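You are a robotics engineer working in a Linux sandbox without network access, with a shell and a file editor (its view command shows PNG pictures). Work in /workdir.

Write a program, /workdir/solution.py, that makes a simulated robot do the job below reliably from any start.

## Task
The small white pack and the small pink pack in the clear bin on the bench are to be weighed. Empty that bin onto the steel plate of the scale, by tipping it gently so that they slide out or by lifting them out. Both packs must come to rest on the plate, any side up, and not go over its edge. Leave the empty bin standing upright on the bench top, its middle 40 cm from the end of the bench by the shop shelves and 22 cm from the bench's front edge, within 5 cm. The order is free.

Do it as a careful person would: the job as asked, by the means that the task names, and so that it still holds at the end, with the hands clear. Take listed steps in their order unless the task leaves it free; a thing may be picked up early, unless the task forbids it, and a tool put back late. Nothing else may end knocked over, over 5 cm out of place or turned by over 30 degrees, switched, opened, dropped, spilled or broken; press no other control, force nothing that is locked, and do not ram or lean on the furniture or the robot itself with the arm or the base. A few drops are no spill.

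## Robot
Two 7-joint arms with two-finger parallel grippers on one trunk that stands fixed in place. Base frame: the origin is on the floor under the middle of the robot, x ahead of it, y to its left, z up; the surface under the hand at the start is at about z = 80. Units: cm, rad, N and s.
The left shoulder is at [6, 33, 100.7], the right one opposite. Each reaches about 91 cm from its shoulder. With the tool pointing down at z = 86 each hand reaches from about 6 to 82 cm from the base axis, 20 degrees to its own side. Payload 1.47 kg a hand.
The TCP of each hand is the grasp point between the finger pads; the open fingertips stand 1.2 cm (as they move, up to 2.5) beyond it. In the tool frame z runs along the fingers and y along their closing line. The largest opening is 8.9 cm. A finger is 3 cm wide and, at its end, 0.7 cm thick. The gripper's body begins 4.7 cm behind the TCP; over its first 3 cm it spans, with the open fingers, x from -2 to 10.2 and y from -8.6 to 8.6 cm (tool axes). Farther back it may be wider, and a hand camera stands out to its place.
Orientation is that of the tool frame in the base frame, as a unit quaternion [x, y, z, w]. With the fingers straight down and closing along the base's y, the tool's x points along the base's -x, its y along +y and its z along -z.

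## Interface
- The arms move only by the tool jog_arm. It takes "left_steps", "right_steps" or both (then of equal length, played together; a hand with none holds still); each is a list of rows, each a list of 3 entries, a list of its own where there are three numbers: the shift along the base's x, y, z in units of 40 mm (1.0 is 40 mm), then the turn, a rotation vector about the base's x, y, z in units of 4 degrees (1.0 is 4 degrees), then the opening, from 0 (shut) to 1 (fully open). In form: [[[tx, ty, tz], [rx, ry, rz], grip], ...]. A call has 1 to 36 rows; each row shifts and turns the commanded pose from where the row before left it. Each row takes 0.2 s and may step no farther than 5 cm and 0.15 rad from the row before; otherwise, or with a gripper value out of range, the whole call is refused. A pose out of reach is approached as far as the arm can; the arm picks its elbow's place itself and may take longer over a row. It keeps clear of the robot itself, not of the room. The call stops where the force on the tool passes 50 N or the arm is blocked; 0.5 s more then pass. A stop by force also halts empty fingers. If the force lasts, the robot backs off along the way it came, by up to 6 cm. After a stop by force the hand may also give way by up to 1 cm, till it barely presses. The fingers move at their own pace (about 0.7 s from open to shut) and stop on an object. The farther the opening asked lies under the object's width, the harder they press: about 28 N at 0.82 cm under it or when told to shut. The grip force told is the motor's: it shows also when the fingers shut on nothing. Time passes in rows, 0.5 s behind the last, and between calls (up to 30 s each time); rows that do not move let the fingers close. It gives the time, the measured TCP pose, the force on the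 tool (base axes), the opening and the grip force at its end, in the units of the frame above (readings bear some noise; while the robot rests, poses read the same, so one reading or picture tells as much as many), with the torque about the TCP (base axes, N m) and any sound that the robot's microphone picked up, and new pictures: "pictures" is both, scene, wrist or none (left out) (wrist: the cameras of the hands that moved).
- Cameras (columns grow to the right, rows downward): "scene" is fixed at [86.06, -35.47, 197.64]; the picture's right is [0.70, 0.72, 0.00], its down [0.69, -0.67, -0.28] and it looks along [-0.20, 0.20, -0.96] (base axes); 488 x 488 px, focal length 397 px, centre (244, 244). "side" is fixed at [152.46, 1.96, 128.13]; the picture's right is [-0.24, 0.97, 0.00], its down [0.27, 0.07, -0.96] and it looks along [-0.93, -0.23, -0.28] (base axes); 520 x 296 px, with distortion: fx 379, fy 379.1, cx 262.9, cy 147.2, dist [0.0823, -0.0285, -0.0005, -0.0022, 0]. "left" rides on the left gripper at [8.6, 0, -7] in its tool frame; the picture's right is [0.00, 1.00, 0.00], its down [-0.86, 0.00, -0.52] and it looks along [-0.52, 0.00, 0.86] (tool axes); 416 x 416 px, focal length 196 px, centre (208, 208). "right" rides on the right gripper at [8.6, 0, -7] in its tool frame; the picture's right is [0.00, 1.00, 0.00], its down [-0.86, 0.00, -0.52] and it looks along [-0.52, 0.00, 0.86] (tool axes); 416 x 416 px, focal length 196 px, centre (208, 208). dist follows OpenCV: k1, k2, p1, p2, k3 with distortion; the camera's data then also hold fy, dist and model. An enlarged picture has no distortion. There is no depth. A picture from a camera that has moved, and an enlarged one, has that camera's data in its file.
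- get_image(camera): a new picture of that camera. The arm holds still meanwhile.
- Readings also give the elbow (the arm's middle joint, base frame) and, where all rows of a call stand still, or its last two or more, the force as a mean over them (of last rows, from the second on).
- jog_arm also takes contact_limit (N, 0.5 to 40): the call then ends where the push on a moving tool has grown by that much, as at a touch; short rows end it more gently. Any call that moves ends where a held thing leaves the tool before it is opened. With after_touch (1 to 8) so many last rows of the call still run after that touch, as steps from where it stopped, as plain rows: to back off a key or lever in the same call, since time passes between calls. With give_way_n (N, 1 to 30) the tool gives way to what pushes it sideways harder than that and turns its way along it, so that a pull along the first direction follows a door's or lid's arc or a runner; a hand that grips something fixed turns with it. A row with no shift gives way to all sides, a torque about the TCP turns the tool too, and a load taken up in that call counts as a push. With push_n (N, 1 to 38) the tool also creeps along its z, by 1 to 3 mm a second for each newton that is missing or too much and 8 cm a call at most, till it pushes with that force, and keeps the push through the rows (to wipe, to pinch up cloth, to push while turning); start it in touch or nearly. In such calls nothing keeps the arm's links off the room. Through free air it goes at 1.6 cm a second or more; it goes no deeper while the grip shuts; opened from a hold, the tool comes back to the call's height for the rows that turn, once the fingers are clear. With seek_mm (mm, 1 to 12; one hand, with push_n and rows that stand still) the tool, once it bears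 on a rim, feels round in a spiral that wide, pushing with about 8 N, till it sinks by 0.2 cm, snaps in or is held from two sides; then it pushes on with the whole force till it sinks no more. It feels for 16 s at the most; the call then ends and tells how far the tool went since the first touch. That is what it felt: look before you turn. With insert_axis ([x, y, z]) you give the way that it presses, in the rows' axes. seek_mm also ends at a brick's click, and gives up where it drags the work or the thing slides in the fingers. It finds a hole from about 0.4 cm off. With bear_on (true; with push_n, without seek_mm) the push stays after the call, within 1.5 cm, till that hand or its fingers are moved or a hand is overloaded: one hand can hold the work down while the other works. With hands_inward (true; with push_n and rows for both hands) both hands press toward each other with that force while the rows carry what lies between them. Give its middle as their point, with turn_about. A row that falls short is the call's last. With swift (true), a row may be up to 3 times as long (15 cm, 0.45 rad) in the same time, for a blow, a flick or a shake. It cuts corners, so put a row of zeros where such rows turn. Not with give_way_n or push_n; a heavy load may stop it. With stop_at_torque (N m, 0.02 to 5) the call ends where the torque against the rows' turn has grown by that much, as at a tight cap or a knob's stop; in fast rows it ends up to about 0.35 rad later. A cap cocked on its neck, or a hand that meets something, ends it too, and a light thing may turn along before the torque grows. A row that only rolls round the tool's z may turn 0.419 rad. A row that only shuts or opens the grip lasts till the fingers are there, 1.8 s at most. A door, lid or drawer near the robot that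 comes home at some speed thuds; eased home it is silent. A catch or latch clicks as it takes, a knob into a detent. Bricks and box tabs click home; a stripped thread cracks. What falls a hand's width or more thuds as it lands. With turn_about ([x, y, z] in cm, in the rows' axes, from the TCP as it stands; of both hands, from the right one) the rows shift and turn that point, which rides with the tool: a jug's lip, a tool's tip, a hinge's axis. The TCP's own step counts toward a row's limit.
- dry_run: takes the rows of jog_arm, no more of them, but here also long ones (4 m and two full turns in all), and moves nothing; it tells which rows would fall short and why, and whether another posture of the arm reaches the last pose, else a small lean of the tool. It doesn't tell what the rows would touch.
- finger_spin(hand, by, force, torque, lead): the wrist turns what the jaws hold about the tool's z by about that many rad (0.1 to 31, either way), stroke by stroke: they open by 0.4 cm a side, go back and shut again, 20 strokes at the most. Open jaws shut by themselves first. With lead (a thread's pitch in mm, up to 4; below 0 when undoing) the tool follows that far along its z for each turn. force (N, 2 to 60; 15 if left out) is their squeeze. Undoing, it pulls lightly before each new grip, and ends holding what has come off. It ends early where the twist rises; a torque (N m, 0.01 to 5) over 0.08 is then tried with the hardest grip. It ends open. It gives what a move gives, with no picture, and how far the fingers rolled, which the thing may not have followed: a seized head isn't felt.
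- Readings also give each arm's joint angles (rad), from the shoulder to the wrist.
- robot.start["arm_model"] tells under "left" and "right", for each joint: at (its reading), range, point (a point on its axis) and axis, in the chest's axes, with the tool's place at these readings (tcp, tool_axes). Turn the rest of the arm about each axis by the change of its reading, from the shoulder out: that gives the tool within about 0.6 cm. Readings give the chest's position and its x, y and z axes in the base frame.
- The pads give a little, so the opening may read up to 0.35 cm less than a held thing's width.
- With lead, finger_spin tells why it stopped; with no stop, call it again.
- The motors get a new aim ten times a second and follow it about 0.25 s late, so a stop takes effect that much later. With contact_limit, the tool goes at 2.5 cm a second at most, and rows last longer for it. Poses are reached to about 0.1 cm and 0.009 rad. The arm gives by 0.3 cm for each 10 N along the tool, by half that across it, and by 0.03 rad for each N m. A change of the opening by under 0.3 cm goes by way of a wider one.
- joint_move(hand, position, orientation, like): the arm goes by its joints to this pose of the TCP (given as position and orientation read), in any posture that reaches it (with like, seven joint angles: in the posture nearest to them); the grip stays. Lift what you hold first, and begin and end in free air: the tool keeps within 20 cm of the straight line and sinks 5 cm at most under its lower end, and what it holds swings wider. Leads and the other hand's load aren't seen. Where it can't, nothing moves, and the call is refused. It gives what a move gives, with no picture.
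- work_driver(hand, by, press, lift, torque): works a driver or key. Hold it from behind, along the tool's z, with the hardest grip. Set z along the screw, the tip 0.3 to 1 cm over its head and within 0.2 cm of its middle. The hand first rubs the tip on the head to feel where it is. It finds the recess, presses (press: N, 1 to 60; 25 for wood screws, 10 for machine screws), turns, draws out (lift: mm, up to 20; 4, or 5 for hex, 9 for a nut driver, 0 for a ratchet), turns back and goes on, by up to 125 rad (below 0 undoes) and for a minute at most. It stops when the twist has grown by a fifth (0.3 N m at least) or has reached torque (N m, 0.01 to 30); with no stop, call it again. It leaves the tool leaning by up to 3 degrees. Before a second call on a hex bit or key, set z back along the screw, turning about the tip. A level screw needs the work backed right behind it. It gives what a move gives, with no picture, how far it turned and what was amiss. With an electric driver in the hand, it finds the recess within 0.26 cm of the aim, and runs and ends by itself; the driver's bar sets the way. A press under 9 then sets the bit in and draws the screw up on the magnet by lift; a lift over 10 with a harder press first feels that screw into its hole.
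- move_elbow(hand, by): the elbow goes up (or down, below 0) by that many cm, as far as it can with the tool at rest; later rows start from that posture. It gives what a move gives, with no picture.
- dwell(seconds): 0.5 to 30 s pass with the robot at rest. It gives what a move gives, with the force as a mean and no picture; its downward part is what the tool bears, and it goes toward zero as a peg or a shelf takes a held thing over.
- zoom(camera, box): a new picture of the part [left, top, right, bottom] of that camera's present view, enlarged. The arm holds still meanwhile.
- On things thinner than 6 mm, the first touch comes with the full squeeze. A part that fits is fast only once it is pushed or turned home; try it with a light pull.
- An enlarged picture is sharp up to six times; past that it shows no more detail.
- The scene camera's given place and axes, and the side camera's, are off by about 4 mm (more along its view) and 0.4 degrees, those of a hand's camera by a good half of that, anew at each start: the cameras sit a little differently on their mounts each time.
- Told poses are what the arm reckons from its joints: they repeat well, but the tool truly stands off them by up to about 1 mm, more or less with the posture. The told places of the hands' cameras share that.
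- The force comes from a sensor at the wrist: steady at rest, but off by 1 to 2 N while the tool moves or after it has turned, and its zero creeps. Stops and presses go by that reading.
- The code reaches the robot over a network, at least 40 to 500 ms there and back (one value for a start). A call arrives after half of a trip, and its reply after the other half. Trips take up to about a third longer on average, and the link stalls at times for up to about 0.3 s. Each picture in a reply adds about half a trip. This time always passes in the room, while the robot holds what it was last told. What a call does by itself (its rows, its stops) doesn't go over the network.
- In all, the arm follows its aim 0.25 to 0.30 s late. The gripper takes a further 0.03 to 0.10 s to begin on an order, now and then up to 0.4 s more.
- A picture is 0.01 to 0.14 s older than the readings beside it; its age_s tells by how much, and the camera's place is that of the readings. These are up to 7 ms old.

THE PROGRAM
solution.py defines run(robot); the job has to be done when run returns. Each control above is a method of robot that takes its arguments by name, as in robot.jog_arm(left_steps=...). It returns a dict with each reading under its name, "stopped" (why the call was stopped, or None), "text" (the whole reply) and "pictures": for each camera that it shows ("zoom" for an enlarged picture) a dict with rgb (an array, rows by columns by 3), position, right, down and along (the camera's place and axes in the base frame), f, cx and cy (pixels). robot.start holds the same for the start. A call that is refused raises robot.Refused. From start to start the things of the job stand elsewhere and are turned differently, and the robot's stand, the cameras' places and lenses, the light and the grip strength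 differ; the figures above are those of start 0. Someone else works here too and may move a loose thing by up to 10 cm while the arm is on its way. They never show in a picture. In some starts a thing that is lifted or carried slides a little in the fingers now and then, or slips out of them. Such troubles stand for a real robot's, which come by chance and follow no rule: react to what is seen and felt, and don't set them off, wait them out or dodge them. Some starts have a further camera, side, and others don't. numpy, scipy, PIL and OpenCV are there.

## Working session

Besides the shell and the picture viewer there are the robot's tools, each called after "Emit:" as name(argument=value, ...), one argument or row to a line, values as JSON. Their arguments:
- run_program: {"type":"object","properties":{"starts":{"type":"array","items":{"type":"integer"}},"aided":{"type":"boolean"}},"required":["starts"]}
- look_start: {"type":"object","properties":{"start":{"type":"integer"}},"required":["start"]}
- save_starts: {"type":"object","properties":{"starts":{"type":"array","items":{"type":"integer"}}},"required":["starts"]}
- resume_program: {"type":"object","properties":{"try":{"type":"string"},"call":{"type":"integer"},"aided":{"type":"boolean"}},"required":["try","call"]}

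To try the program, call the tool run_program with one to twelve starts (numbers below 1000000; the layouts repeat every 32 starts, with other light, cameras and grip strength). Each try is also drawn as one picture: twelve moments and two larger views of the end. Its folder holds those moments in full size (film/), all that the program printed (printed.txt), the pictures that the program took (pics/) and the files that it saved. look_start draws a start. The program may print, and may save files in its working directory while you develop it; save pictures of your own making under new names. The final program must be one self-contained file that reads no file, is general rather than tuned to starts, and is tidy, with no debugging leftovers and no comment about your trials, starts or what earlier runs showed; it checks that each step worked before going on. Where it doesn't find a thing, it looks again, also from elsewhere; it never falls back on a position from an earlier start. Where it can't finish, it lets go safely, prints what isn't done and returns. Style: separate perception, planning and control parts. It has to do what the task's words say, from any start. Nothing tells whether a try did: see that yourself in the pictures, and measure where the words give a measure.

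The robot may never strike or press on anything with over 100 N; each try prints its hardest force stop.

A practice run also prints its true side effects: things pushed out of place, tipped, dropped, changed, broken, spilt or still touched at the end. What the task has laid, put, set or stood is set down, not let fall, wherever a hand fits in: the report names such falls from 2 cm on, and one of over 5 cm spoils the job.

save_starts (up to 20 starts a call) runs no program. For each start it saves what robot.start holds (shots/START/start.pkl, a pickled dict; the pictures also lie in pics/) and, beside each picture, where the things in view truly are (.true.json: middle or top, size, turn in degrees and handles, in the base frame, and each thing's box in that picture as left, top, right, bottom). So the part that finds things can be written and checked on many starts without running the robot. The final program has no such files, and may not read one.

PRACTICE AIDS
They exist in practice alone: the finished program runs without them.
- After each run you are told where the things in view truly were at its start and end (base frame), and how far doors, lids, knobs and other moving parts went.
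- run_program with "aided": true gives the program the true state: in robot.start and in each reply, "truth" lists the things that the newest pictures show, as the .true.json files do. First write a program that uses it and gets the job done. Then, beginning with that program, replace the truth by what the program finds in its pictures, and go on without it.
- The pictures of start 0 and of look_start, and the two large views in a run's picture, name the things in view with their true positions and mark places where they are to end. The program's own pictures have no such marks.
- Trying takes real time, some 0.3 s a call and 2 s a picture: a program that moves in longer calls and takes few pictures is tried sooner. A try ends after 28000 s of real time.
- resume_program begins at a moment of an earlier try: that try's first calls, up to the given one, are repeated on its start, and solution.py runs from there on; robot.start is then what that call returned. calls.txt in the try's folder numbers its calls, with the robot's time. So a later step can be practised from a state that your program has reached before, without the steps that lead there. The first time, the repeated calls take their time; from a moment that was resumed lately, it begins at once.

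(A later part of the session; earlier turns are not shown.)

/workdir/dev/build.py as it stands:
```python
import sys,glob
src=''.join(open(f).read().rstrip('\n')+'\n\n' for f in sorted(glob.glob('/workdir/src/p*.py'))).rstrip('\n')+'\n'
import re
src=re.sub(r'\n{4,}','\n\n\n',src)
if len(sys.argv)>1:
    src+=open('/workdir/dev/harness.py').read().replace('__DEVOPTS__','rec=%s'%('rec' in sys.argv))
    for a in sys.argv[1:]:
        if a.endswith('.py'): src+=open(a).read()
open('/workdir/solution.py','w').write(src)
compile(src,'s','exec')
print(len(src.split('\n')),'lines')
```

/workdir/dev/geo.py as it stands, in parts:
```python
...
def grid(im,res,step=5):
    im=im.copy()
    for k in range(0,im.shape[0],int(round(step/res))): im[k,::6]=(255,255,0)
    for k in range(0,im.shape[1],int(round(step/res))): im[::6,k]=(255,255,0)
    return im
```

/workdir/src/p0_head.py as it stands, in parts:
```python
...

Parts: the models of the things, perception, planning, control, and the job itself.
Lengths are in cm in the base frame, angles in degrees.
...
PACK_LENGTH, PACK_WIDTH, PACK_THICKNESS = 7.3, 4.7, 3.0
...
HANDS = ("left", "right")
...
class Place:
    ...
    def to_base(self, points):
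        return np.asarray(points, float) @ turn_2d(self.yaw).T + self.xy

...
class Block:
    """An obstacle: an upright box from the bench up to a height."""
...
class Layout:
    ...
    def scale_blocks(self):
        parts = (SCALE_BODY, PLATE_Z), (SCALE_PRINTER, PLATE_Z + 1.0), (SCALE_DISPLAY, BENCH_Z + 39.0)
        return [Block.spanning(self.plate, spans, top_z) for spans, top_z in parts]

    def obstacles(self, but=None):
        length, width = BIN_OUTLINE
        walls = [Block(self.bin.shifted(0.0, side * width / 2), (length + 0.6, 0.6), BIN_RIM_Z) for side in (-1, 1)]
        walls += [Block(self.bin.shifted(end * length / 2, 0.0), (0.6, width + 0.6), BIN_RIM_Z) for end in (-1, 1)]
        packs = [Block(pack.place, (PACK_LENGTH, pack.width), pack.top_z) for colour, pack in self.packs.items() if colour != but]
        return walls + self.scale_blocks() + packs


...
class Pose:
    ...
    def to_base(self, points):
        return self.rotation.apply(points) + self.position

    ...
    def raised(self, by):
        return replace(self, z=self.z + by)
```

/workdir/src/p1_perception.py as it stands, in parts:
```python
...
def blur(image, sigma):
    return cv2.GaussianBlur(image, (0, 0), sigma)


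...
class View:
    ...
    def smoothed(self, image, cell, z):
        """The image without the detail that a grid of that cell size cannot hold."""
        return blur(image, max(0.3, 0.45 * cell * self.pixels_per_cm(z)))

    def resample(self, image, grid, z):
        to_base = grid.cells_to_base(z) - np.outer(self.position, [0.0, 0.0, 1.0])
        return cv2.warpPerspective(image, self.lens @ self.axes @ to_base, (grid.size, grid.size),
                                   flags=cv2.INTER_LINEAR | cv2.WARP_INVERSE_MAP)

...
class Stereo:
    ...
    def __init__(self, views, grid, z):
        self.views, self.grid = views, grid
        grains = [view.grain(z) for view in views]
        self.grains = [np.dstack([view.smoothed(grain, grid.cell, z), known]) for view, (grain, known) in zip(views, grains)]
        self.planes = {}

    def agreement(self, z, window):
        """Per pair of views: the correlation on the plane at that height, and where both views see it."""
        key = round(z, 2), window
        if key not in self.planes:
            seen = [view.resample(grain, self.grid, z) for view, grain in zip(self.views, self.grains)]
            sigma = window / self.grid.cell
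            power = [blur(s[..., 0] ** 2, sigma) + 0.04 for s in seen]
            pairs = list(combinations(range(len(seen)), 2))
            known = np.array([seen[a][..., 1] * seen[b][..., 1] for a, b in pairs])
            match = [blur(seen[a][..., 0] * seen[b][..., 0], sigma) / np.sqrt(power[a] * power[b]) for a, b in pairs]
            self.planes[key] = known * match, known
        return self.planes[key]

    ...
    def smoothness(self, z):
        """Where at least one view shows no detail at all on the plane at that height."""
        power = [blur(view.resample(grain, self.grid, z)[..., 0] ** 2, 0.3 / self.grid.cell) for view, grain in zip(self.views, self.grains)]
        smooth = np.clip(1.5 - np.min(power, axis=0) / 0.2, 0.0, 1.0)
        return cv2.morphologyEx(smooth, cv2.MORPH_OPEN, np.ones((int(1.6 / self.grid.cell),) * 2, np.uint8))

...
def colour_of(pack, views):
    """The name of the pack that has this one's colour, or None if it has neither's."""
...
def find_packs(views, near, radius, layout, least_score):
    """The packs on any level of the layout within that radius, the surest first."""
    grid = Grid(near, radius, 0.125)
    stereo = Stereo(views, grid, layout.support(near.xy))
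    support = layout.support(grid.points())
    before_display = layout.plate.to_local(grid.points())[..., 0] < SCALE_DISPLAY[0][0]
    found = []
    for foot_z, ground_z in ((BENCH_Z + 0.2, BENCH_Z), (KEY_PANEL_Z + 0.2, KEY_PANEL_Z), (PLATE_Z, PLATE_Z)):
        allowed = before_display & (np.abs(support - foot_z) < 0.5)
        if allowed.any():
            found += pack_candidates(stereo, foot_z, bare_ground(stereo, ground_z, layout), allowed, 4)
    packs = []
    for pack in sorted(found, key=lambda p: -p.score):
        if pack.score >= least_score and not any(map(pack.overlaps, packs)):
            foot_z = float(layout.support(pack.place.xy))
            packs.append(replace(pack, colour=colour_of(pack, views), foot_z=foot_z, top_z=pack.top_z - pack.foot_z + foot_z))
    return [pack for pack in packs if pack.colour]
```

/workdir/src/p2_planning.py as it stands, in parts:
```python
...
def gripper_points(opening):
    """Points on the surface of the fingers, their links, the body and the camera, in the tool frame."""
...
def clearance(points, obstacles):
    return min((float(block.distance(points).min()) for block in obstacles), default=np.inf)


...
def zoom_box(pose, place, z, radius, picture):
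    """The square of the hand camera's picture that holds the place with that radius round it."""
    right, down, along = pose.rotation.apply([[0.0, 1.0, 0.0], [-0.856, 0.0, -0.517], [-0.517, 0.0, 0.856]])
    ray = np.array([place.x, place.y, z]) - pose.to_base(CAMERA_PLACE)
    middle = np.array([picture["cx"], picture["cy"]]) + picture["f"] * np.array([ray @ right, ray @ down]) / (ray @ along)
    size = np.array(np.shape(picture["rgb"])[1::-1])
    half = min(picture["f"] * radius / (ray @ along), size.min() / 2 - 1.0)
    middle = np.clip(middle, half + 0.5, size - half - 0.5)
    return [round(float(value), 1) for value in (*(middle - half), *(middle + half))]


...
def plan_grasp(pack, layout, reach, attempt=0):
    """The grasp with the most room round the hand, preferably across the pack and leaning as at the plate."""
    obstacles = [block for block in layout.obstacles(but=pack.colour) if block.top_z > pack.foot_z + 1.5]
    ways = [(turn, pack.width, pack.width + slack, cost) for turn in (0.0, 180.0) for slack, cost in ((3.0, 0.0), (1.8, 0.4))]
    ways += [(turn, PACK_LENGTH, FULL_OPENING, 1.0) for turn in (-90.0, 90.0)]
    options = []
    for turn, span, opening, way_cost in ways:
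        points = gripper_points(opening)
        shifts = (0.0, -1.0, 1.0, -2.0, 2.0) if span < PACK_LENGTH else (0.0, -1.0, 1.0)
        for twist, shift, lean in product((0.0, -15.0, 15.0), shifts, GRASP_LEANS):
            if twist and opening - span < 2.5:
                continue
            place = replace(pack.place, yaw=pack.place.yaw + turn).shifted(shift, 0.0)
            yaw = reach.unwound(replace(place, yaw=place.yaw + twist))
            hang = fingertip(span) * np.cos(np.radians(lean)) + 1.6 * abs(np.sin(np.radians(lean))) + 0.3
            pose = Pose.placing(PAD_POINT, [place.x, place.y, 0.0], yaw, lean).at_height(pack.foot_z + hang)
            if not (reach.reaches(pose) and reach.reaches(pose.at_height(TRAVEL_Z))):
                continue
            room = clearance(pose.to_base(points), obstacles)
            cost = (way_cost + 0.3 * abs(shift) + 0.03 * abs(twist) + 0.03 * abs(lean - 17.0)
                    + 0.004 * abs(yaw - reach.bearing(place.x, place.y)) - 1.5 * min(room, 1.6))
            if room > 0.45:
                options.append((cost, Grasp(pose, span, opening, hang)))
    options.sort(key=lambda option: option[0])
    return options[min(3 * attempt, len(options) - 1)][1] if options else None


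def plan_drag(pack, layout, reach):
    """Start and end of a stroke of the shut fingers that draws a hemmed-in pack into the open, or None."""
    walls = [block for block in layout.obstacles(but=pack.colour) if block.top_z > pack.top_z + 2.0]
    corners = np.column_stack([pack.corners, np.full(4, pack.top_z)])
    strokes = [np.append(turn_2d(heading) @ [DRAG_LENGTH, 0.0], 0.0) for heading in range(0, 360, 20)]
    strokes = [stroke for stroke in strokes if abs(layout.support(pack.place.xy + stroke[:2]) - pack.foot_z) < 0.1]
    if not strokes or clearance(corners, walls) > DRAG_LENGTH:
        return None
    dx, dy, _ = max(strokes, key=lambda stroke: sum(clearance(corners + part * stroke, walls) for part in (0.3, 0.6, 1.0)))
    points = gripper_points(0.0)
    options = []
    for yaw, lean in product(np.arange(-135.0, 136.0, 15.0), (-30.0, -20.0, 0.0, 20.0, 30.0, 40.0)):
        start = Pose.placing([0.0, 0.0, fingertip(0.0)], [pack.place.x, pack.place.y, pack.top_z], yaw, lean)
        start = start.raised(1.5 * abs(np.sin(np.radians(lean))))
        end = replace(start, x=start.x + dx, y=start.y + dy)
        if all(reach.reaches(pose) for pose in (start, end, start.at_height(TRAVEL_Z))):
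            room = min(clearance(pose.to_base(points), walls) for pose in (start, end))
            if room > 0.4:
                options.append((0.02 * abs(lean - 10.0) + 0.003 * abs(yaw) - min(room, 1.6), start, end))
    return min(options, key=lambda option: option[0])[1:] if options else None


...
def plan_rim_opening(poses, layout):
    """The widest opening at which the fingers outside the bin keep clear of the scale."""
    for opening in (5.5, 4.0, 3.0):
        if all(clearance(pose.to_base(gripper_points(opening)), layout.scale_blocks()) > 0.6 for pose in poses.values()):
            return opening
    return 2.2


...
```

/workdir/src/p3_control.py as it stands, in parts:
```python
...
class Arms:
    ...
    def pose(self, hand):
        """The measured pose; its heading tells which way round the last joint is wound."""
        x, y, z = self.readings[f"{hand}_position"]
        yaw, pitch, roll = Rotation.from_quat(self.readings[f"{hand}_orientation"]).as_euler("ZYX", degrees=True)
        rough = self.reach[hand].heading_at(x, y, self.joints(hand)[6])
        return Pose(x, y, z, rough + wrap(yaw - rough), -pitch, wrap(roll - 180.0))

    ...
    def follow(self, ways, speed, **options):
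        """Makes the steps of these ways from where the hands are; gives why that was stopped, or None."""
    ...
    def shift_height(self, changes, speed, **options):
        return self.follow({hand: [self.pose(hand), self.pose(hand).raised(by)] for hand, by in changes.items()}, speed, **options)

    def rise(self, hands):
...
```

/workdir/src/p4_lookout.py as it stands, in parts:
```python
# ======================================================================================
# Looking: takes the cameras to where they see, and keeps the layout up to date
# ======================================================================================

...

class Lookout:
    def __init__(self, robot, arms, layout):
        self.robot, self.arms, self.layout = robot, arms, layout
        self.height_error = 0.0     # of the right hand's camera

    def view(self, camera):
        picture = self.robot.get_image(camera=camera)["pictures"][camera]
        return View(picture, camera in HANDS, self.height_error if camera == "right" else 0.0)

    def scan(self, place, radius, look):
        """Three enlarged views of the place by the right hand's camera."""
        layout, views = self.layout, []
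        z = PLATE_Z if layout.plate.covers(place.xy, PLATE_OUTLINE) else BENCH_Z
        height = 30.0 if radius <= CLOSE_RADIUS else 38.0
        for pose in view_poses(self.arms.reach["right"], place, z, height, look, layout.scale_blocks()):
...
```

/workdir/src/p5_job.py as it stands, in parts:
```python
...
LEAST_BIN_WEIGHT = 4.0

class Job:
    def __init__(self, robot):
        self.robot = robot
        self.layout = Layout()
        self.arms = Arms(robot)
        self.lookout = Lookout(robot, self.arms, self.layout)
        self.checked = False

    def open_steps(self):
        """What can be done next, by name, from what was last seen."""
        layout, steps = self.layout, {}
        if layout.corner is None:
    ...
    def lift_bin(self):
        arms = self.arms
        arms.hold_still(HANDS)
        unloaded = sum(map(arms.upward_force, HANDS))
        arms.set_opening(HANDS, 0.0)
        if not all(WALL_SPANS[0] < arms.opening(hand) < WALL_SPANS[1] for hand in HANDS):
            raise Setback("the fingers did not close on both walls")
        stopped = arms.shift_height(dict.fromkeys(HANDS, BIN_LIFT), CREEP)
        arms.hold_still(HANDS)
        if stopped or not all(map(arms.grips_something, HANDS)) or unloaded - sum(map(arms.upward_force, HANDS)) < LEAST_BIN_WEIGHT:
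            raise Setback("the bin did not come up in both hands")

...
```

```bash
cd /workdir && python - <<'E'
def sub(path,a,b):
    s=open(path).read(); assert s.count(a)==1,(path,a,s.count(a)); open(path,'w').write(s.replace(a,b))
H='src/p0_head.py'
sub(H,'''        packs = [Block(pack.place, (PACK_LENGTH, pack.width), pack.top_z) for colour, pack in self.packs.items() if colour != but]
''','''        packs = [Block(pack.place, (PACK_LENGTH, pack.width), pack.top_z)
                 for pack in self.packs.values() if pack.colour != but]
''')
sub(H,"Parts: the models of the things, perception, planning, control, and the job itself.","Parts: the models of the things, perception, planning, control, looking round, and the job itself.")
P='src/p1_perception.py'
sub(P,'''        self.grains = [np.dstack([view.smoothed(grain, grid.cell, z), known]) for view, (grain, known) in zip(views, grains)]
''','''        self.grains = [np.dstack([view.smoothed(grain, grid.cell, z), known])
                       for view, (grain, known) in zip(views, grains)]
''')
sub(P,'''    def agreement(self, z, window):
''','''    def on_plane(self, z):
        return [view.resample(grain, self.grid, z) for view, grain in zip(self.views, self.grains)]

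    def agreement(self, z, window):
''')
sub(P,'''            seen = [view.resample(grain, self.grid, z) for view, grain in zip(self.views, self.grains)]
''','''            seen = self.on_plane(z)
''')
sub(P,'''        """Where at least one view shows no detail at all on the plane at that height."""
        power = [blur(view.resample(grain, self.grid, z)[..., 0] ** 2, 0.3 / self.grid.cell) for view, grain in zip(self.views, self.grains)]
''','''        """The wide patches where at least one view shows no detail at all on the plane at that height."""
        power = [blur(seen[..., 0] ** 2, 0.3 / self.grid.cell) for seen in self.on_plane(z)]
''')
sub(P,'''            packs.append(replace(pack, colour=colour_of(pack, views), foot_z=foot_z, top_z=pack.top_z - pack.foot_z + foot_z))
''','''            top_z = foot_z + pack.top_z - pack.foot_z
            packs.append(replace(pack, colour=colour_of(pack, views), foot_z=foot_z, top_z=top_z))
''')
P='src/p2_planning.py'
sub(P,'''    middle = np.array([picture["cx"], picture["cy"]]) + picture["f"] * np.array([ray @ right, ray @ down]) / (ray @ along)
    size = np.array(np.shape(picture["rgb"])[1::-1])
    half = min(picture["f"] * radius / (ray @ along), size.min() / 2 - 1.0)
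''','''    scale = picture["f"] / (ray @ along)
    middle = np.array([picture["cx"], picture["cy"]]) + scale * np.array([ray @ right, ray @ down])
    size = np.array(np.shape(picture["rgb"])[1::-1])
    half = min(scale * radius, size.min() / 2 - 1.0)
''')
sub(P,'''    ways = [(turn, pack.width, pack.width + slack, cost) for turn in (0.0, 180.0) for slack, cost in ((3.0, 0.0), (1.8, 0.4))]
''','''    ways = [(turn, pack.width, pack.width + slack, cost)
            for turn in (0.0, 180.0) for slack, cost in ((3.0, 0.0), (1.8, 0.4))]
''')
sub(P,'''    dx, dy, _ = max(strokes, key=lambda stroke: sum(clearance(corners + part * stroke, walls) for part in (0.3, 0.6, 1.0)))
''','''    freedom = [sum(clearance(corners + part * stroke, walls) for part in (0.3, 0.6, 1.0)) for stroke in strokes]
    dx, dy, _ = strokes[int(np.argmax(freedom))]
''')
sub(P,'''        if all(clearance(pose.to_base(gripper_points(opening)), layout.scale_blocks()) > 0.6 for pose in poses.values()):
''','''        points = gripper_points(opening)
        if all(clearance(pose.to_base(points), layout.scale_blocks()) > 0.6 for pose in poses.values()):
''')
C='src/p3_control.py'
sub(C,'''        return self.follow({hand: [self.pose(hand), self.pose(hand).raised(by)] for hand, by in changes.items()}, speed, **options)
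''','''        ways = {hand: [self.pose(hand), self.pose(hand).raised(by)] for hand, by in changes.items()}
        return self.follow(ways, speed, **options)
''')
L='src/p4_lookout.py'
sub(L,'''# Looking: takes the cameras to where they see, and keeps the layout up to date
''','''# Looking round
''')
sub(L,'''class Lookout:
''','''class Lookout:
    """Takes the cameras to where they see, and keeps the layout up to date.

    look counts the earlier tries of a step; each further one looks from other places.
    """

''')
J='src/p5_job.py'
sub(J,'''        if stopped or not all(map(arms.grips_something, HANDS)) or unloaded - sum(map(arms.upward_force, HANDS)) < LEAST_BIN_WEIGHT:
''','''        weight = unloaded - sum(map(arms.upward_force, HANDS))
        if stopped or not all(map(arms.grips_something, HANDS)) or weight < LEAST_BIN_WEIGHT:
''')
sub(J,'''class Job:
''','''class Job:
    """Chooses each step from what was last seen, so a step that has come undone is taken up again."""

''')
E
python dev/build.py && sed -n '/^# The job/,$p' solution.py | sed -n 1,175p; python dev/build.py dev rec dev/inj_a.py
```

```text
1327 lines
# The job
# ======================================================================================

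MOST_TRIES = 8          # of each step
LEAST_PACK_SPAN = 2.3
WALL_SPANS = (0.15, 1.0)
LEAST_BIN_WEIGHT = 4.0


class Job:
    """Chooses each step from what was last seen, so a step that has come undone is taken up again."""

    def __init__(self, robot):
        self.robot = robot
        self.layout = Layout()
        self.arms = Arms(robot)
        self.lookout = Lookout(robot, self.arms, self.layout)
        self.checked = False

    def open_steps(self):
        """What can be done next, by name, from what was last seen."""
        layout, steps = self.layout, {}
        if layout.corner is None:
            steps["find the bench's corner"] = self.lookout.locate_corner
        if layout.plate is None:
            return {**steps, "find the scale": self.lookout.locate_plate}
        if layout.bin is None:
            return {**steps, "find the bin": self.lookout.locate_bin}
        for colour in COLOURS:
            if not layout.on_plate(colour):
                steps[f"lay the {colour} pack on the plate"] = partial(self.lay_on_plate, colour)
        if layout.corner is not None and not layout.bin_is_placed() and not any(map(layout.in_bin, COLOURS)):
            steps["stand the bin at its place"] = self.place_bin
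        if not steps and not self.checked:
            steps["check the result"] = self.check_result
        return steps

    def work(self):
        """Works through the open steps, the least often tried first; gives those that remain."""
        tries = Counter()
        while steps := {name: step for name, step in self.open_steps().items() if tries[name] < MOST_TRIES}:
            name = min(steps, key=lambda name: tries[name] // 2)
            if not (self.succeeds("get ready", self.arms.get_ready) and self.succeeds(name, steps[name], tries[name])):
                self.succeeds("let go", self.arms.let_go)
            tries[name] += 1
        self.succeeds("take the hands back", self.arms.go_home, HANDS)
        return list(self.open_steps())

    def succeeds(self, name, action, *arguments):
        try:
            action(*arguments)
        except (Setback, self.robot.Refused) as setback:
            print(f"Could not {name} this time: {setback}.")
            return False
        return True

    def check_result(self, look):
        for colour in COLOURS:
            self.lookout.locate_pack(colour, look)
        self.lookout.look_at_bin(look)
        self.checked = True

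    # ---- the packs

    def lay_on_plate(self, colour, attempt):
        layout, reach = self.layout, self.arms.reach["right"]
        self.checked = False
        pack = self.lookout.locate_pack(colour, attempt)
        if layout.on_plate(colour):
            return
        grasp = plan_grasp(pack, layout, reach, attempt // 2)
        if grasp is None:
            self.make_reachable(pack, attempt)
            return
        target = plan_set_down(grasp, colour, layout, reach)
        if target is None:
            raise Setback("no free place on the plate is in reach")
        self.pick_up(grasp)
        if self.succeeds(f"carry the {colour} pack", self.carry, plan_carry(grasp.pose, target, colour, layout)):
            self.set_down(target)
        elif self.holds_pack():
            self.put_back(grasp)
        else:
            self.arms.let_go()
        hand = self.arms.pose("right")
        layout.suppose(colour, Place(hand.x, hand.y, hand.yaw))
        self.lookout.locate_pack(colour, attempt)
        if not layout.on_plate(colour):
            raise Setback("the pack does not lie on the plate")

    def holds_pack(self):
        return self.arms.grips_something("right") and self.arms.opening("right") > LEAST_PACK_SPAN

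    def pick_up(self, grasp):
        arms = self.arms
        arms.travel({"right": grasp.pose.at_height(TRAVEL_Z)}, grasp.opening)
        short = arms.feel_down(["right"], grasp.pose.z, 6.0)
        if short > 1.2:
            raise Setback("the hand met something above the pack")
        if short > 0.2:
            arms.shift_height({"right": 0.3}, CREEP)
        arms.set_opening(["right"], 0.0)
        if not self.holds_pack():
            arms.set_opening(["right"], grasp.opening)
            raise Setback("the fingers did not close on the pack")

    def carry(self, way):
        for leg in (way[:1], way[1:]):
            self.arms.move({"right": leg}, STEADY)
            if not self.holds_pack():
                raise Setback("it slipped out of the fingers")

    def put_back(self, grasp):
        self.arms.rise(["right"])
        self.arms.move({"right": [grasp.pose.at_height(TRAVEL_Z)]}, STEADY)
        self.set_down(grasp.pose)

    def set_down(self, pose):
        """Lowers the pack until it touches, and lets go. A touch far too high is felt for once more."""
        arms = self.arms
        if arms.feel_down(["right"], pose.z - 0.7, 3.0) > 2.2 and self.holds_pack():
            arms.feel_down(["right"], pose.z - 0.7, 4.0)
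        arms.set_opening(["right"], max(arms.opening("right"), PACK_WIDTH) + 2.0)
        arms.rise(["right"])

    def make_reachable(self, pack, attempt):
        """Draws a hemmed-in pack into the open, or brings the bin nearer if the pack is too far away."""
        reach = self.arms.reach["right"]
        if stroke := plan_drag(pack, self.layout, reach):
            self.drag(*stroke)
        elif self.layout.in_bin(pack.colour):
            self.move_bin(plan_nearer_place(self.layout, reach), attempt)
        else:
            raise Setback("the hand has no room to take the pack")

    def drag(self, start, end):
        arms = self.arms
        arms.travel({"right": start.at_height(TRAVEL_Z)}, 0.0)
        if not 0.2 < arms.feel_down(["right"], start.z - 1.5, 3.0) < 3.5:
            raise Setback("the fingertips did not come down on the pack")
        arms.follow({"right": [start, end]}, CREEP, push_n=5.0, insert_axis=[0.0, 0.0, -1.0])
        arms.rise(["right"])

    # ---- the bin

    def place_bin(self, attempt):
        self.checked = False
        self.move_bin(self.layout.bin_goal, attempt)
        if not self.layout.bin_is_placed():
            raise Setback("the bin does not stand at its place")

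    def move_bin(self, goal, look):
        """Carries the bin by both long walls, just above the bench, and looks where it then stands."""
        arms = self.arms
        leans, opening = self.straddle_bin(goal, look)
        way = [rim_poses(place, RIM_GRIP_Z, leans) for place in plan_bin_way(self.layout.bin, goal, self.layout)]
        grip_z = arms.pose("right").z
        try:
            self.lift_bin()
            stopped = arms.follow({hand: [poses[hand] for poses in way] for hand in HANDS}, STEADY)
            if stopped:
                raise Setback(f"the carrying was stopped: {stopped}")
        finally:
            self.lower_bin(grip_z)
            middle = np.mean([arms.pose(hand).to_base(PAD_POINT)[:2] for hand in HANDS], axis=0)
            self.layout.bin = Place(*middle, arms.pose("right").yaw)
            arms.set_opening(HANDS, opening)
            arms.rise(HANDS)
        arms.go_home(["left"])
        self.lookout.look_at_bin(look)

    def straddle_bin(self, goal, look):
        """Brings the open hands down astride the bin's long walls; gives their leans and opening."""
        arms, layout = self.arms, self.layout
        for _ in range(3):
1433 lines
```

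Emit:
run_program(
  starts=[16,17,28,29,31],
  aided=true,
)

```text
start 16: the program ran to its end; ended at 455 s after 264 calls; force stops 0; side effects: none; picture: runs/016_start16/film.png
truly, at the start (base frame, cm): milk biscuit pack middle [44.0, 12.1, 81.9], turned -90.0 degrees; scale platter top [78.0, -39.0, 89.1], turned -90.0 degrees; peach biscuit pack middle [57.0, 12.1, 81.9], turned -90.0 degrees; rose cake bin middle [49.9, 12.1, 86.2], turned -90.0 degrees; weighing bench top [36.0, -16.0, 80.0], turned -90.0 degrees; bars key middle [59.2, -26.8, 88.0], slid to -0.0 (shut 0.0, open 0.3); bags key middle [59.2, -31.8, 88.0], slid to -0.0 (shut 0.0, open 0.3); calculator middle [37.0, -25.9, 81.0], turned -90.0 degrees; crackers key middle [59.2, -36.7, 88.0], slid to -0.0 (shut 0.0, open 0.3); tare key middle [59.2, -41.7, 88.0], slid to -0.0 (shut 0.0, open 0.3); print key middle [59.2, -46.6, 88.0], slid to -0.0 (shut 0.0, open 0.3)
truly, at the end (base frame, cm): milk biscuit pack middle [75.7, -44.0, 90.6], turned 1.0 degrees; scale platter top [78.0, -39.0, 89.1], turned -90.0 degrees; peach biscuit pack middle [77.7, -35.2, 90.6], turned 52.0 degrees; rose cake bin middle [43.4, 34.1, 86.2], turned -91.0 degrees; weighing bench top [36.0, -16.0, 80.0], turned -90.0 degrees; bars key middle [59.2, -26.8, 88.0], slid to -0.0 (shut 0.0, open 0.3); bags key middle [59.2, -31.8, 88.0], slid to -0.0 (shut 0.0, open 0.3); crackers key middle [59.2, -36.7, 88.0], slid to -0.0 (shut 0.0, open 0.3); calculator middle [37.0, -25.9, 81.0], turned -90.0 degrees; tare key middle [59.2, -41.7, 88.0], slid to -0.0 (shut 0.0, open 0.3); print key middle [59.2, -46.6, 88.0], slid to -0.0 (shut 0.0, open 0.3); scale power switch middle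 [60.4, -51.3, 88.5], slid to 2.4 (shut 0.0, open 2.4); price scale middle [76.1, -44.0, 99.2], turned -90.0 degrees
truly, parts that move: bars key slides from 0 (shut) to 3 (open) mm: -0 at the start, -0 to -0 on the way, -0 at the end; bags key slides from 0 (shut) to 3 (open) mm: -0 at the start, -0 to -0 on the way, -0 at the end; crackers key slides from 0 (shut) to 3 (open) mm: -0 at the start, -0 to -0 on the way, -0 at the end; tare key slides from 0 (shut) to 3 (open) mm: -0 at the start, -0 to -0 on the way, -0 at the end; print key slides from 0 (shut) to 3 (open) mm: -0 at the start, -0 to -0 on the way, -0 at the end; scale power switch slides from 0 (shut) to 24 (open) mm: 24 at the start, 24 to 24 on the way, 24 at the end; scale platter slides from -2 (shut) to 6 (open) mm: 0 at the start, 0 to 0.1 on the way, 0 at the end; label roll lid turns from 0 (shut) to 105 (open) degrees: -0 at the start, -0 to -0 on the way, -0 at the end
Could not lay the pink pack on the plate this time: the fingers did not close on the pack.
Could not carry the pink pack this time: a move was stopped: the held thing left the tool.
Could not lay the pink pack on the plate this time: the pack does not lie on the plate.
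Could not carry the white pack this time: a move was stopped: the held thing left the tool.
Could not lay the white pack on the plate this time: the pack does not lie on the plate.
Could not stand the bin at its place this time: the fingers did not close on both walls.
Could not stand the bin at its place this time: the carrying was stopped: the held thing left the tool.
Both packs lie on the plate, and the empty bin stands at its place.

start 17: the program ran to its end; ended at 318 s after 195 calls; force stops 0; side effects: none; picture: runs/016_start17/film.png
truly, at the start (base frame, cm): milk biscuit pack middle [39.0, -7.4, 81.9], turned -90.0 degrees; scale platter top [73.0, -49.0, 89.1], turned -90.0 degrees; peach biscuit pack middle [52.0, -7.4, 81.9], turned -90.0 degrees; rose cake bin middle [44.9, -7.4, 86.2], turned -90.0 degrees; weighing bench top [31.0, -26.0, 80.0], turned -90.0 degrees; bars key middle [54.2, -36.9, 88.0], slid to -0.0 (shut 0.0, open 0.3); bags key middle [54.2, -41.8, 88.0], slid to -0.0 (shut 0.0, open 0.3); crackers key middle [54.2, -46.8, 88.0], slid to -0.0 (shut 0.0, open 0.3); tare key middle [54.2, -51.7, 88.0], slid to -0.0 (shut 0.0, open 0.3); calculator middle [32.0, -45.4, 81.0], turned -90.0 degrees; print key middle [54.2, -56.7, 88.0], slid to -0.0 (shut 0.0, open 0.3); price scale middle [71.1, -54.0, 99.2], turned -90.0 degrees; scale power switch middle [55.4, -61.3, 88.5], slid to 2.4 (shut 0.0, open 2.4); scale platter middle [73.0, -49.0, 88.9], slid to 0.0 (shut -0.2, open 0.6)
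truly, at the end (base frame, cm): milk biscuit pack middle [68.2, -37.8, 90.6], turned -92.0 degrees; scale platter top [73.0, -49.0, 89.1], turned -90.0 degrees; peach biscuit pack middle [73.3, -46.7, 90.6], turned -90.0 degrees; rose cake bin middle [38.7, 24.5, 86.2], turned -90.0 degrees; weighing bench top [31.0, -26.0, 80.0], turned -90.0 degrees; bars key middle [54.2, -36.9, 88.0], slid to -0.0 (shut 0.0, open 0.3); bags key middle [54.2, -41.8, 88.0], slid to -0.0 (shut 0.0, open 0.3); crackers key middle [54.2, -46.8, 88.0], slid to -0.0 (shut 0.0, open 0.3); tare key middle [54.2, -51.7, 88.0], slid to -0.0 (shut 0.0, open 0.3); calculator middle [32.0, -45.4, 81.0], turned -90.0 degrees; print key middle [54.2, -56.7, 88.0], slid to -0.0 (shut 0.0, open 0.3); scale power switch middle [55.4, -61.3, 88.5], slid to 2.4 (shut 0.0, open 2.4); price scale middle [71.1, -54.0, 99.2], turned -90.0 degrees
truly, parts that move: bars key slides from 0 (shut) to 3 (open) mm: -0 at the start, -0 to -0 on the way, -0 at the end; bags key slides from 0 (shut) to 3 (open) mm: -0 at the start, -0 to -0 on the way, -0 at the end; crackers key slides from 0 (shut) to 3 (open) mm: -0 at the start, -0 to -0 on the way, -0 at the end; tare key slides from 0 (shut) to 3 (open) mm: -0 at the start, -0 to -0 on the way, -0 at the end; print key slides from 0 (shut) to 3 (open) mm: -0 at the start, -0 to -0 on the way, -0 at the end; scale power switch slides from 0 (shut) to 24 (open) mm: 24 at the start, 24 to 24 on the way, 24 at the end; scale platter slides from -2 (shut) to 6 (open) mm: 0 at the start, 0 to 0.4 on the way, 0 at the end; label roll lid turns from 0 (shut) to 105 (open) degrees: -0 at the start, -0 to -0 on the way, -0 at the end
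Could not lay the pink pack on the plate this time: the hand met something above the pack.
Could not carry the pink pack this time: a move was stopped: the held thing left the tool.
Could not lay the pink pack on the plate this time: the pack does not lie on the plate.
Could not carry the white pack this time: a move was stopped: the held thing left the tool.
Could not stand the bin at its place this time: the carrying was stopped: the held thing left the tool.
Both packs lie on the plate, and the empty bin stands at its place.

start 28: the program ran to its end; ended at 301 s after 196 calls; force stops 0; side effects: none; picture: runs/016_start28/film.png
truly, at the start (base frame, cm): milk biscuit pack middle [49.0, 0.8, 81.9], turned -90.0 degrees; scale platter top [83.0, -44.0, 89.1], turned -90.0 degrees; peach biscuit pack middle [62.0, 0.8, 81.9], turned -90.0 degrees; rose cake bin middle [54.9, 0.8, 86.2], turned -90.0 degrees; weighing bench top [41.0, -21.0, 80.0], turned -90.0 degrees; calculator middle [42.0, -37.2, 81.0], turned -90.0 degrees; bars key middle [64.2, -31.9, 88.0], slid to -0.0 (shut 0.0, open 0.3); bags key middle [64.2, -36.8, 88.0], slid to -0.0 (shut 0.0, open 0.3); crackers key middle [64.2, -41.8, 88.0], slid to -0.0 (shut 0.0, open 0.3)
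truly, at the end (base frame, cm): milk biscuit pack middle [81.0, -38.5, 90.6], turned 90.0 degrees; scale platter top [83.0, -44.0, 89.1], turned -90.0 degrees; peach biscuit pack middle [79.7, -48.9, 90.6], turned -90.0 degrees; rose cake bin middle [49.1, 29.7, 86.2], turned -89.0 degrees; weighing bench top [41.0, -21.0, 80.0], turned -90.0 degrees; bars key middle [64.2, -31.9, 88.0], slid to -0.0 (shut 0.0, open 0.3); calculator middle [42.0, -37.2, 81.0], turned -90.0 degrees; bags key middle [64.2, -36.8, 88.0], slid to -0.0 (shut 0.0, open 0.3); crackers key middle [64.2, -41.8, 88.0], slid to -0.0 (shut 0.0, open 0.3); tare key middle [64.2, -46.7, 88.0], slid to -0.0 (shut 0.0, open 0.3); print key middle [64.2, -51.7, 88.0], slid to -0.0 (shut 0.0, open 0.3); scale power switch middle [65.4, -56.3, 88.5], slid to 2.4 (shut 0.0, open 2.4)
truly, parts that move: bars key slides from 0 (shut) to 3 (open) mm: -0 at the start, -0 to -0 on the way, -0 at the end; bags key slides from 0 (shut) to 3 (open) mm: -0 at the start, -0 to -0 on the way, -0 at the end; crackers key slides from 0 (shut) to 3 (open) mm: -0 at the start, -0 to -0 on the way, -0 at the end; tare key slides from 0 (shut) to 3 (open) mm: -0 at the start, -0 to -0 on the way, -0 at the end; print key slides from 0 (shut) to 3 (open) mm: -0 at the start, -0 to -0 on the way, -0 at the end; scale power switch slides from 0 (shut) to 24 (open) mm: 24 at the start, 24 to 24 on the way, 24 at the end; scale platter slides from -2 (shut) to 6 (open) mm: 0 at the start, 0 to 0.4 on the way, 0 at the end; label roll lid turns from 0 (shut) to 105 (open) degrees: -0 at the start, -0 to -0 on the way, -0 at the end
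Could not lay the pink pack on the plate this time: the hand met something above the pack.
Could not carry the pink pack this time: a move was stopped: the held thing left the tool.
Could not lay the pink pack on the plate this time: the pack does not lie on the plate.
Could not carry the white pack this time: a move was stopped: the held thing left the tool.
Could not lay the white pack on the plate this time: the pack does not lie on the plate.
Could not lay the white pack on the plate this time: the hand has no room to take the pack.
Could not stand the bin at its place this time: the carrying was stopped: the held thing left the tool.
Both packs lie on the plate, and the empty bin stands at its place.

start 29: the program ran to its end; ended at 310 s after 171 calls; force stops 0; side effects: none; picture: runs/016_start29/film.png
truly, at the start (base frame, cm): milk biscuit pack middle [34.7, -7.0, 81.9], turned -90.0 degrees; scale platter top [78.0, -44.0, 89.1], turned -90.0 degrees; peach biscuit pack middle [47.7, -7.0, 81.9], turned -90.0 degrees; rose cake bin middle [40.6, -7.0, 86.2], turned -90.0 degrees; weighing bench top [36.0, -21.0, 80.0], turned -90.0 degrees; bars key middle [59.2, -31.9, 88.0], slid to -0.0 (shut 0.0, open 0.3); bags key middle [59.2, -36.8, 88.0], slid to -0.0 (shut 0.0, open 0.3); calculator middle [27.7, -45.0, 81.0], turned -90.0 degrees; crackers key middle [59.2, -41.8, 88.0], slid to -0.0 (shut 0.0, open 0.3)
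truly, at the end (base frame, cm): milk biscuit pack middle [76.0, -48.9, 90.6], turned -90.0 degrees; scale platter top [78.0, -44.0, 89.1], turned -90.0 degrees; peach biscuit pack middle [78.0, -38.8, 90.6], turned -90.0 degrees; rose cake bin middle [44.0, 29.0, 86.2], turned -90.0 degrees; weighing bench top [36.0, -21.0, 80.0], turned -90.0 degrees; bars key middle [59.2, -31.9, 88.0], slid to -0.0 (shut 0.0, open 0.3); bags key middle [59.2, -36.8, 88.0], slid to -0.0 (shut 0.0, open 0.3); crackers key middle [59.2, -41.8, 88.0], slid to -0.0 (shut 0.0, open 0.3); tare key middle [59.2, -46.7, 88.0], slid to -0.0 (shut 0.0, open 0.3); print key middle [59.2, -51.7, 88.0], slid to -0.0 (shut 0.0, open 0.3); calculator middle [27.7, -45.0, 81.0], turned -90.0 degrees; scale power switch middle [60.4, -56.3, 88.5], slid to 2.4 (shut 0.0, open 2.4); right carton flap middle [43.5, 84.4, 121.4], turned to 12.0 degrees (shut 0.0, open 270.0)
truly, parts that move: bars key slides from 0 (shut) to 3 (open) mm: -0 at the start, -0 to -0 on the way, -0 at the end; bags key slides from 0 (shut) to 3 (open) mm: -0 at the start, -0 to -0 on the way, -0 at the end; crackers key slides from 0 (shut) to 3 (open) mm: -0 at the start, -0 to -0 on the way, -0 at the end; tare key slides from 0 (shut) to 3 (open) mm: -0 at the start, -0 to -0 on the way, -0 at the end; print key slides from 0 (shut) to 3 (open) mm: -0 at the start, -0 to -0 on the way, -0 at the end; scale power switch slides from 0 (shut) to 24 (open) mm: 24 at the start, 24 to 24 on the way, 24 at the end; right carton flap turns from 0 (shut) to 270 (open) degrees: 12 at the start, 12 to 12 on the way, 12 at the end; scale platter slides from -2 (shut) to 6 (open) mm: 0 at the start, 0 to 0.3 on the way, 0 at the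 end
Could not carry the pink pack this time: a move was stopped: the held thing left the tool.
Could not lay the pink pack on the plate this time: the pack does not lie on the plate.
Could not lay the pink pack on the plate this time: the hand met something above the pack.
Could not carry the white pack this time: a move was stopped: the held thing left the tool.
Could not lay the white pack on the plate this time: the pack does not lie on the plate.
Could not stand the bin at its place this time: the carrying was stopped: the held thing left the tool.
Both packs lie on the plate, and the empty bin stands at its place.

start 31: the program ran to its end; ended at 256 s after 150 calls; force stops 0; side effects: none; picture: runs/016_start31/film.png
truly, at the start (base frame, cm): milk biscuit pack middle [39.0, 0.8, 81.9], turned -90.0 degrees; scale platter top [73.0, -44.0, 89.1], turned -90.0 degrees; peach biscuit pack middle [52.0, 0.8, 81.9], turned -90.0 degrees; rose cake bin middle [44.9, 0.8, 86.2], turned -90.0 degrees; weighing bench top [31.0, -21.0, 80.0], turned -90.0 degrees; bars key middle [54.2, -31.8, 88.0], slid to -0.0 (shut 0.0, open 0.3); bags key middle [54.2, -36.8, 88.0], slid to -0.0 (shut 0.0, open 0.3); calculator middle [32.0, -37.2, 81.0], turned -90.0 degrees; crackers key middle [54.2, -41.7, 88.0], slid to -0.0 (shut 0.0, open 0.3); tare key middle [54.2, -46.7, 88.0], slid to -0.0 (shut 0.0, open 0.3)
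truly, at the end (base frame, cm): milk biscuit pack middle [74.9, -37.0, 90.6], turned -131.0 degrees; scale platter top [73.0, -44.0, 89.1], turned -90.0 degrees; peach biscuit pack middle [69.1, -43.8, 90.6], turned -92.0 degrees; rose cake bin middle [39.2, 29.7, 86.2], turned -89.0 degrees; weighing bench top [31.0, -21.0, 80.0], turned -90.0 degrees; bars key middle [54.2, -31.9, 88.0], slid to -0.0 (shut 0.0, open 0.3); bags key middle [54.2, -36.8, 88.0], slid to -0.0 (shut 0.0, open 0.3); crackers key middle [54.2, -41.8, 88.0], slid to -0.0 (shut 0.0, open 0.3); tare key middle [54.2, -46.7, 88.0], slid to -0.0 (shut 0.0, open 0.3); calculator middle [32.0, -37.2, 81.0], turned -90.0 degrees; print key middle [54.2, -51.7, 88.0], slid to -0.0 (shut 0.0, open 0.3); scale power switch middle [55.4, -56.3, 88.5], slid to 2.4 (shut 0.0, open 2.4); price scale middle [71.1, -49.0, 99.2], turned -90.0 degrees; scale platter middle [73.0, -44.0, 88.9], slid to 0.0 (shut -0.2, open 0.6)
truly, parts that move: bars key slides from 0 (shut) to 3 (open) mm: -0 at the start, -0 to -0 on the way, -0 at the end; bags key slides from 0 (shut) to 3 (open) mm: -0 at the start, -0 to -0 on the way, -0 at the end; crackers key slides from 0 (shut) to 3 (open) mm: -0 at the start, -0 to -0 on the way, -0 at the end; tare key slides from 0 (shut) to 3 (open) mm: -0 at the start, -0 to -0 on the way, -0 at the end; print key slides from 0 (shut) to 3 (open) mm: -0 at the start, -0 to -0 on the way, -0 at the end; scale power switch slides from 0 (shut) to 24 (open) mm: 24 at the start, 24 to 24 on the way, 24 at the end; scale platter slides from -2 (shut) to 6 (open) mm: 0 at the start, 0 to 0.4 on the way, 0 at the end; label roll lid turns from 0 (shut) to 105 (open) degrees: -0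 at the start, -0 to -0 on the way, -0 at the end
Could not lay the pink pack on the plate this time: the hand met something above the pack.
Could not carry the pink pack this time: a move was stopped: the held thing left the tool.
Could not carry the white pack this time: a move was stopped: the held thing left the tool.
Could not lay the white pack on the plate this time: the pack does not lie on the plate.
Could not stand the bin at its place this time: the carrying was stopped: the held thing left the tool.
Both packs lie on the plate, and the empty bin stands at its place.
```

```bash
cd /workdir && python dev/build.py && grep -nEi "open\(|pickle|truth|start [0-9]|trial|debug|harness|_inject" solution.py; tail -8 solution.py; md5sum solution.py; cp solution.py dev/final_v1.py
```

```text
1327 lines


def run(robot):
    undone = Job(robot).work()
    if undone:
        print("Not done: " + "; ".join(undone) + ".")
    else:
        print("Both packs lie on the plate, and the empty bin stands at its place.")
199ee6bdd39cd50342f105244ce07918  solution.py
```

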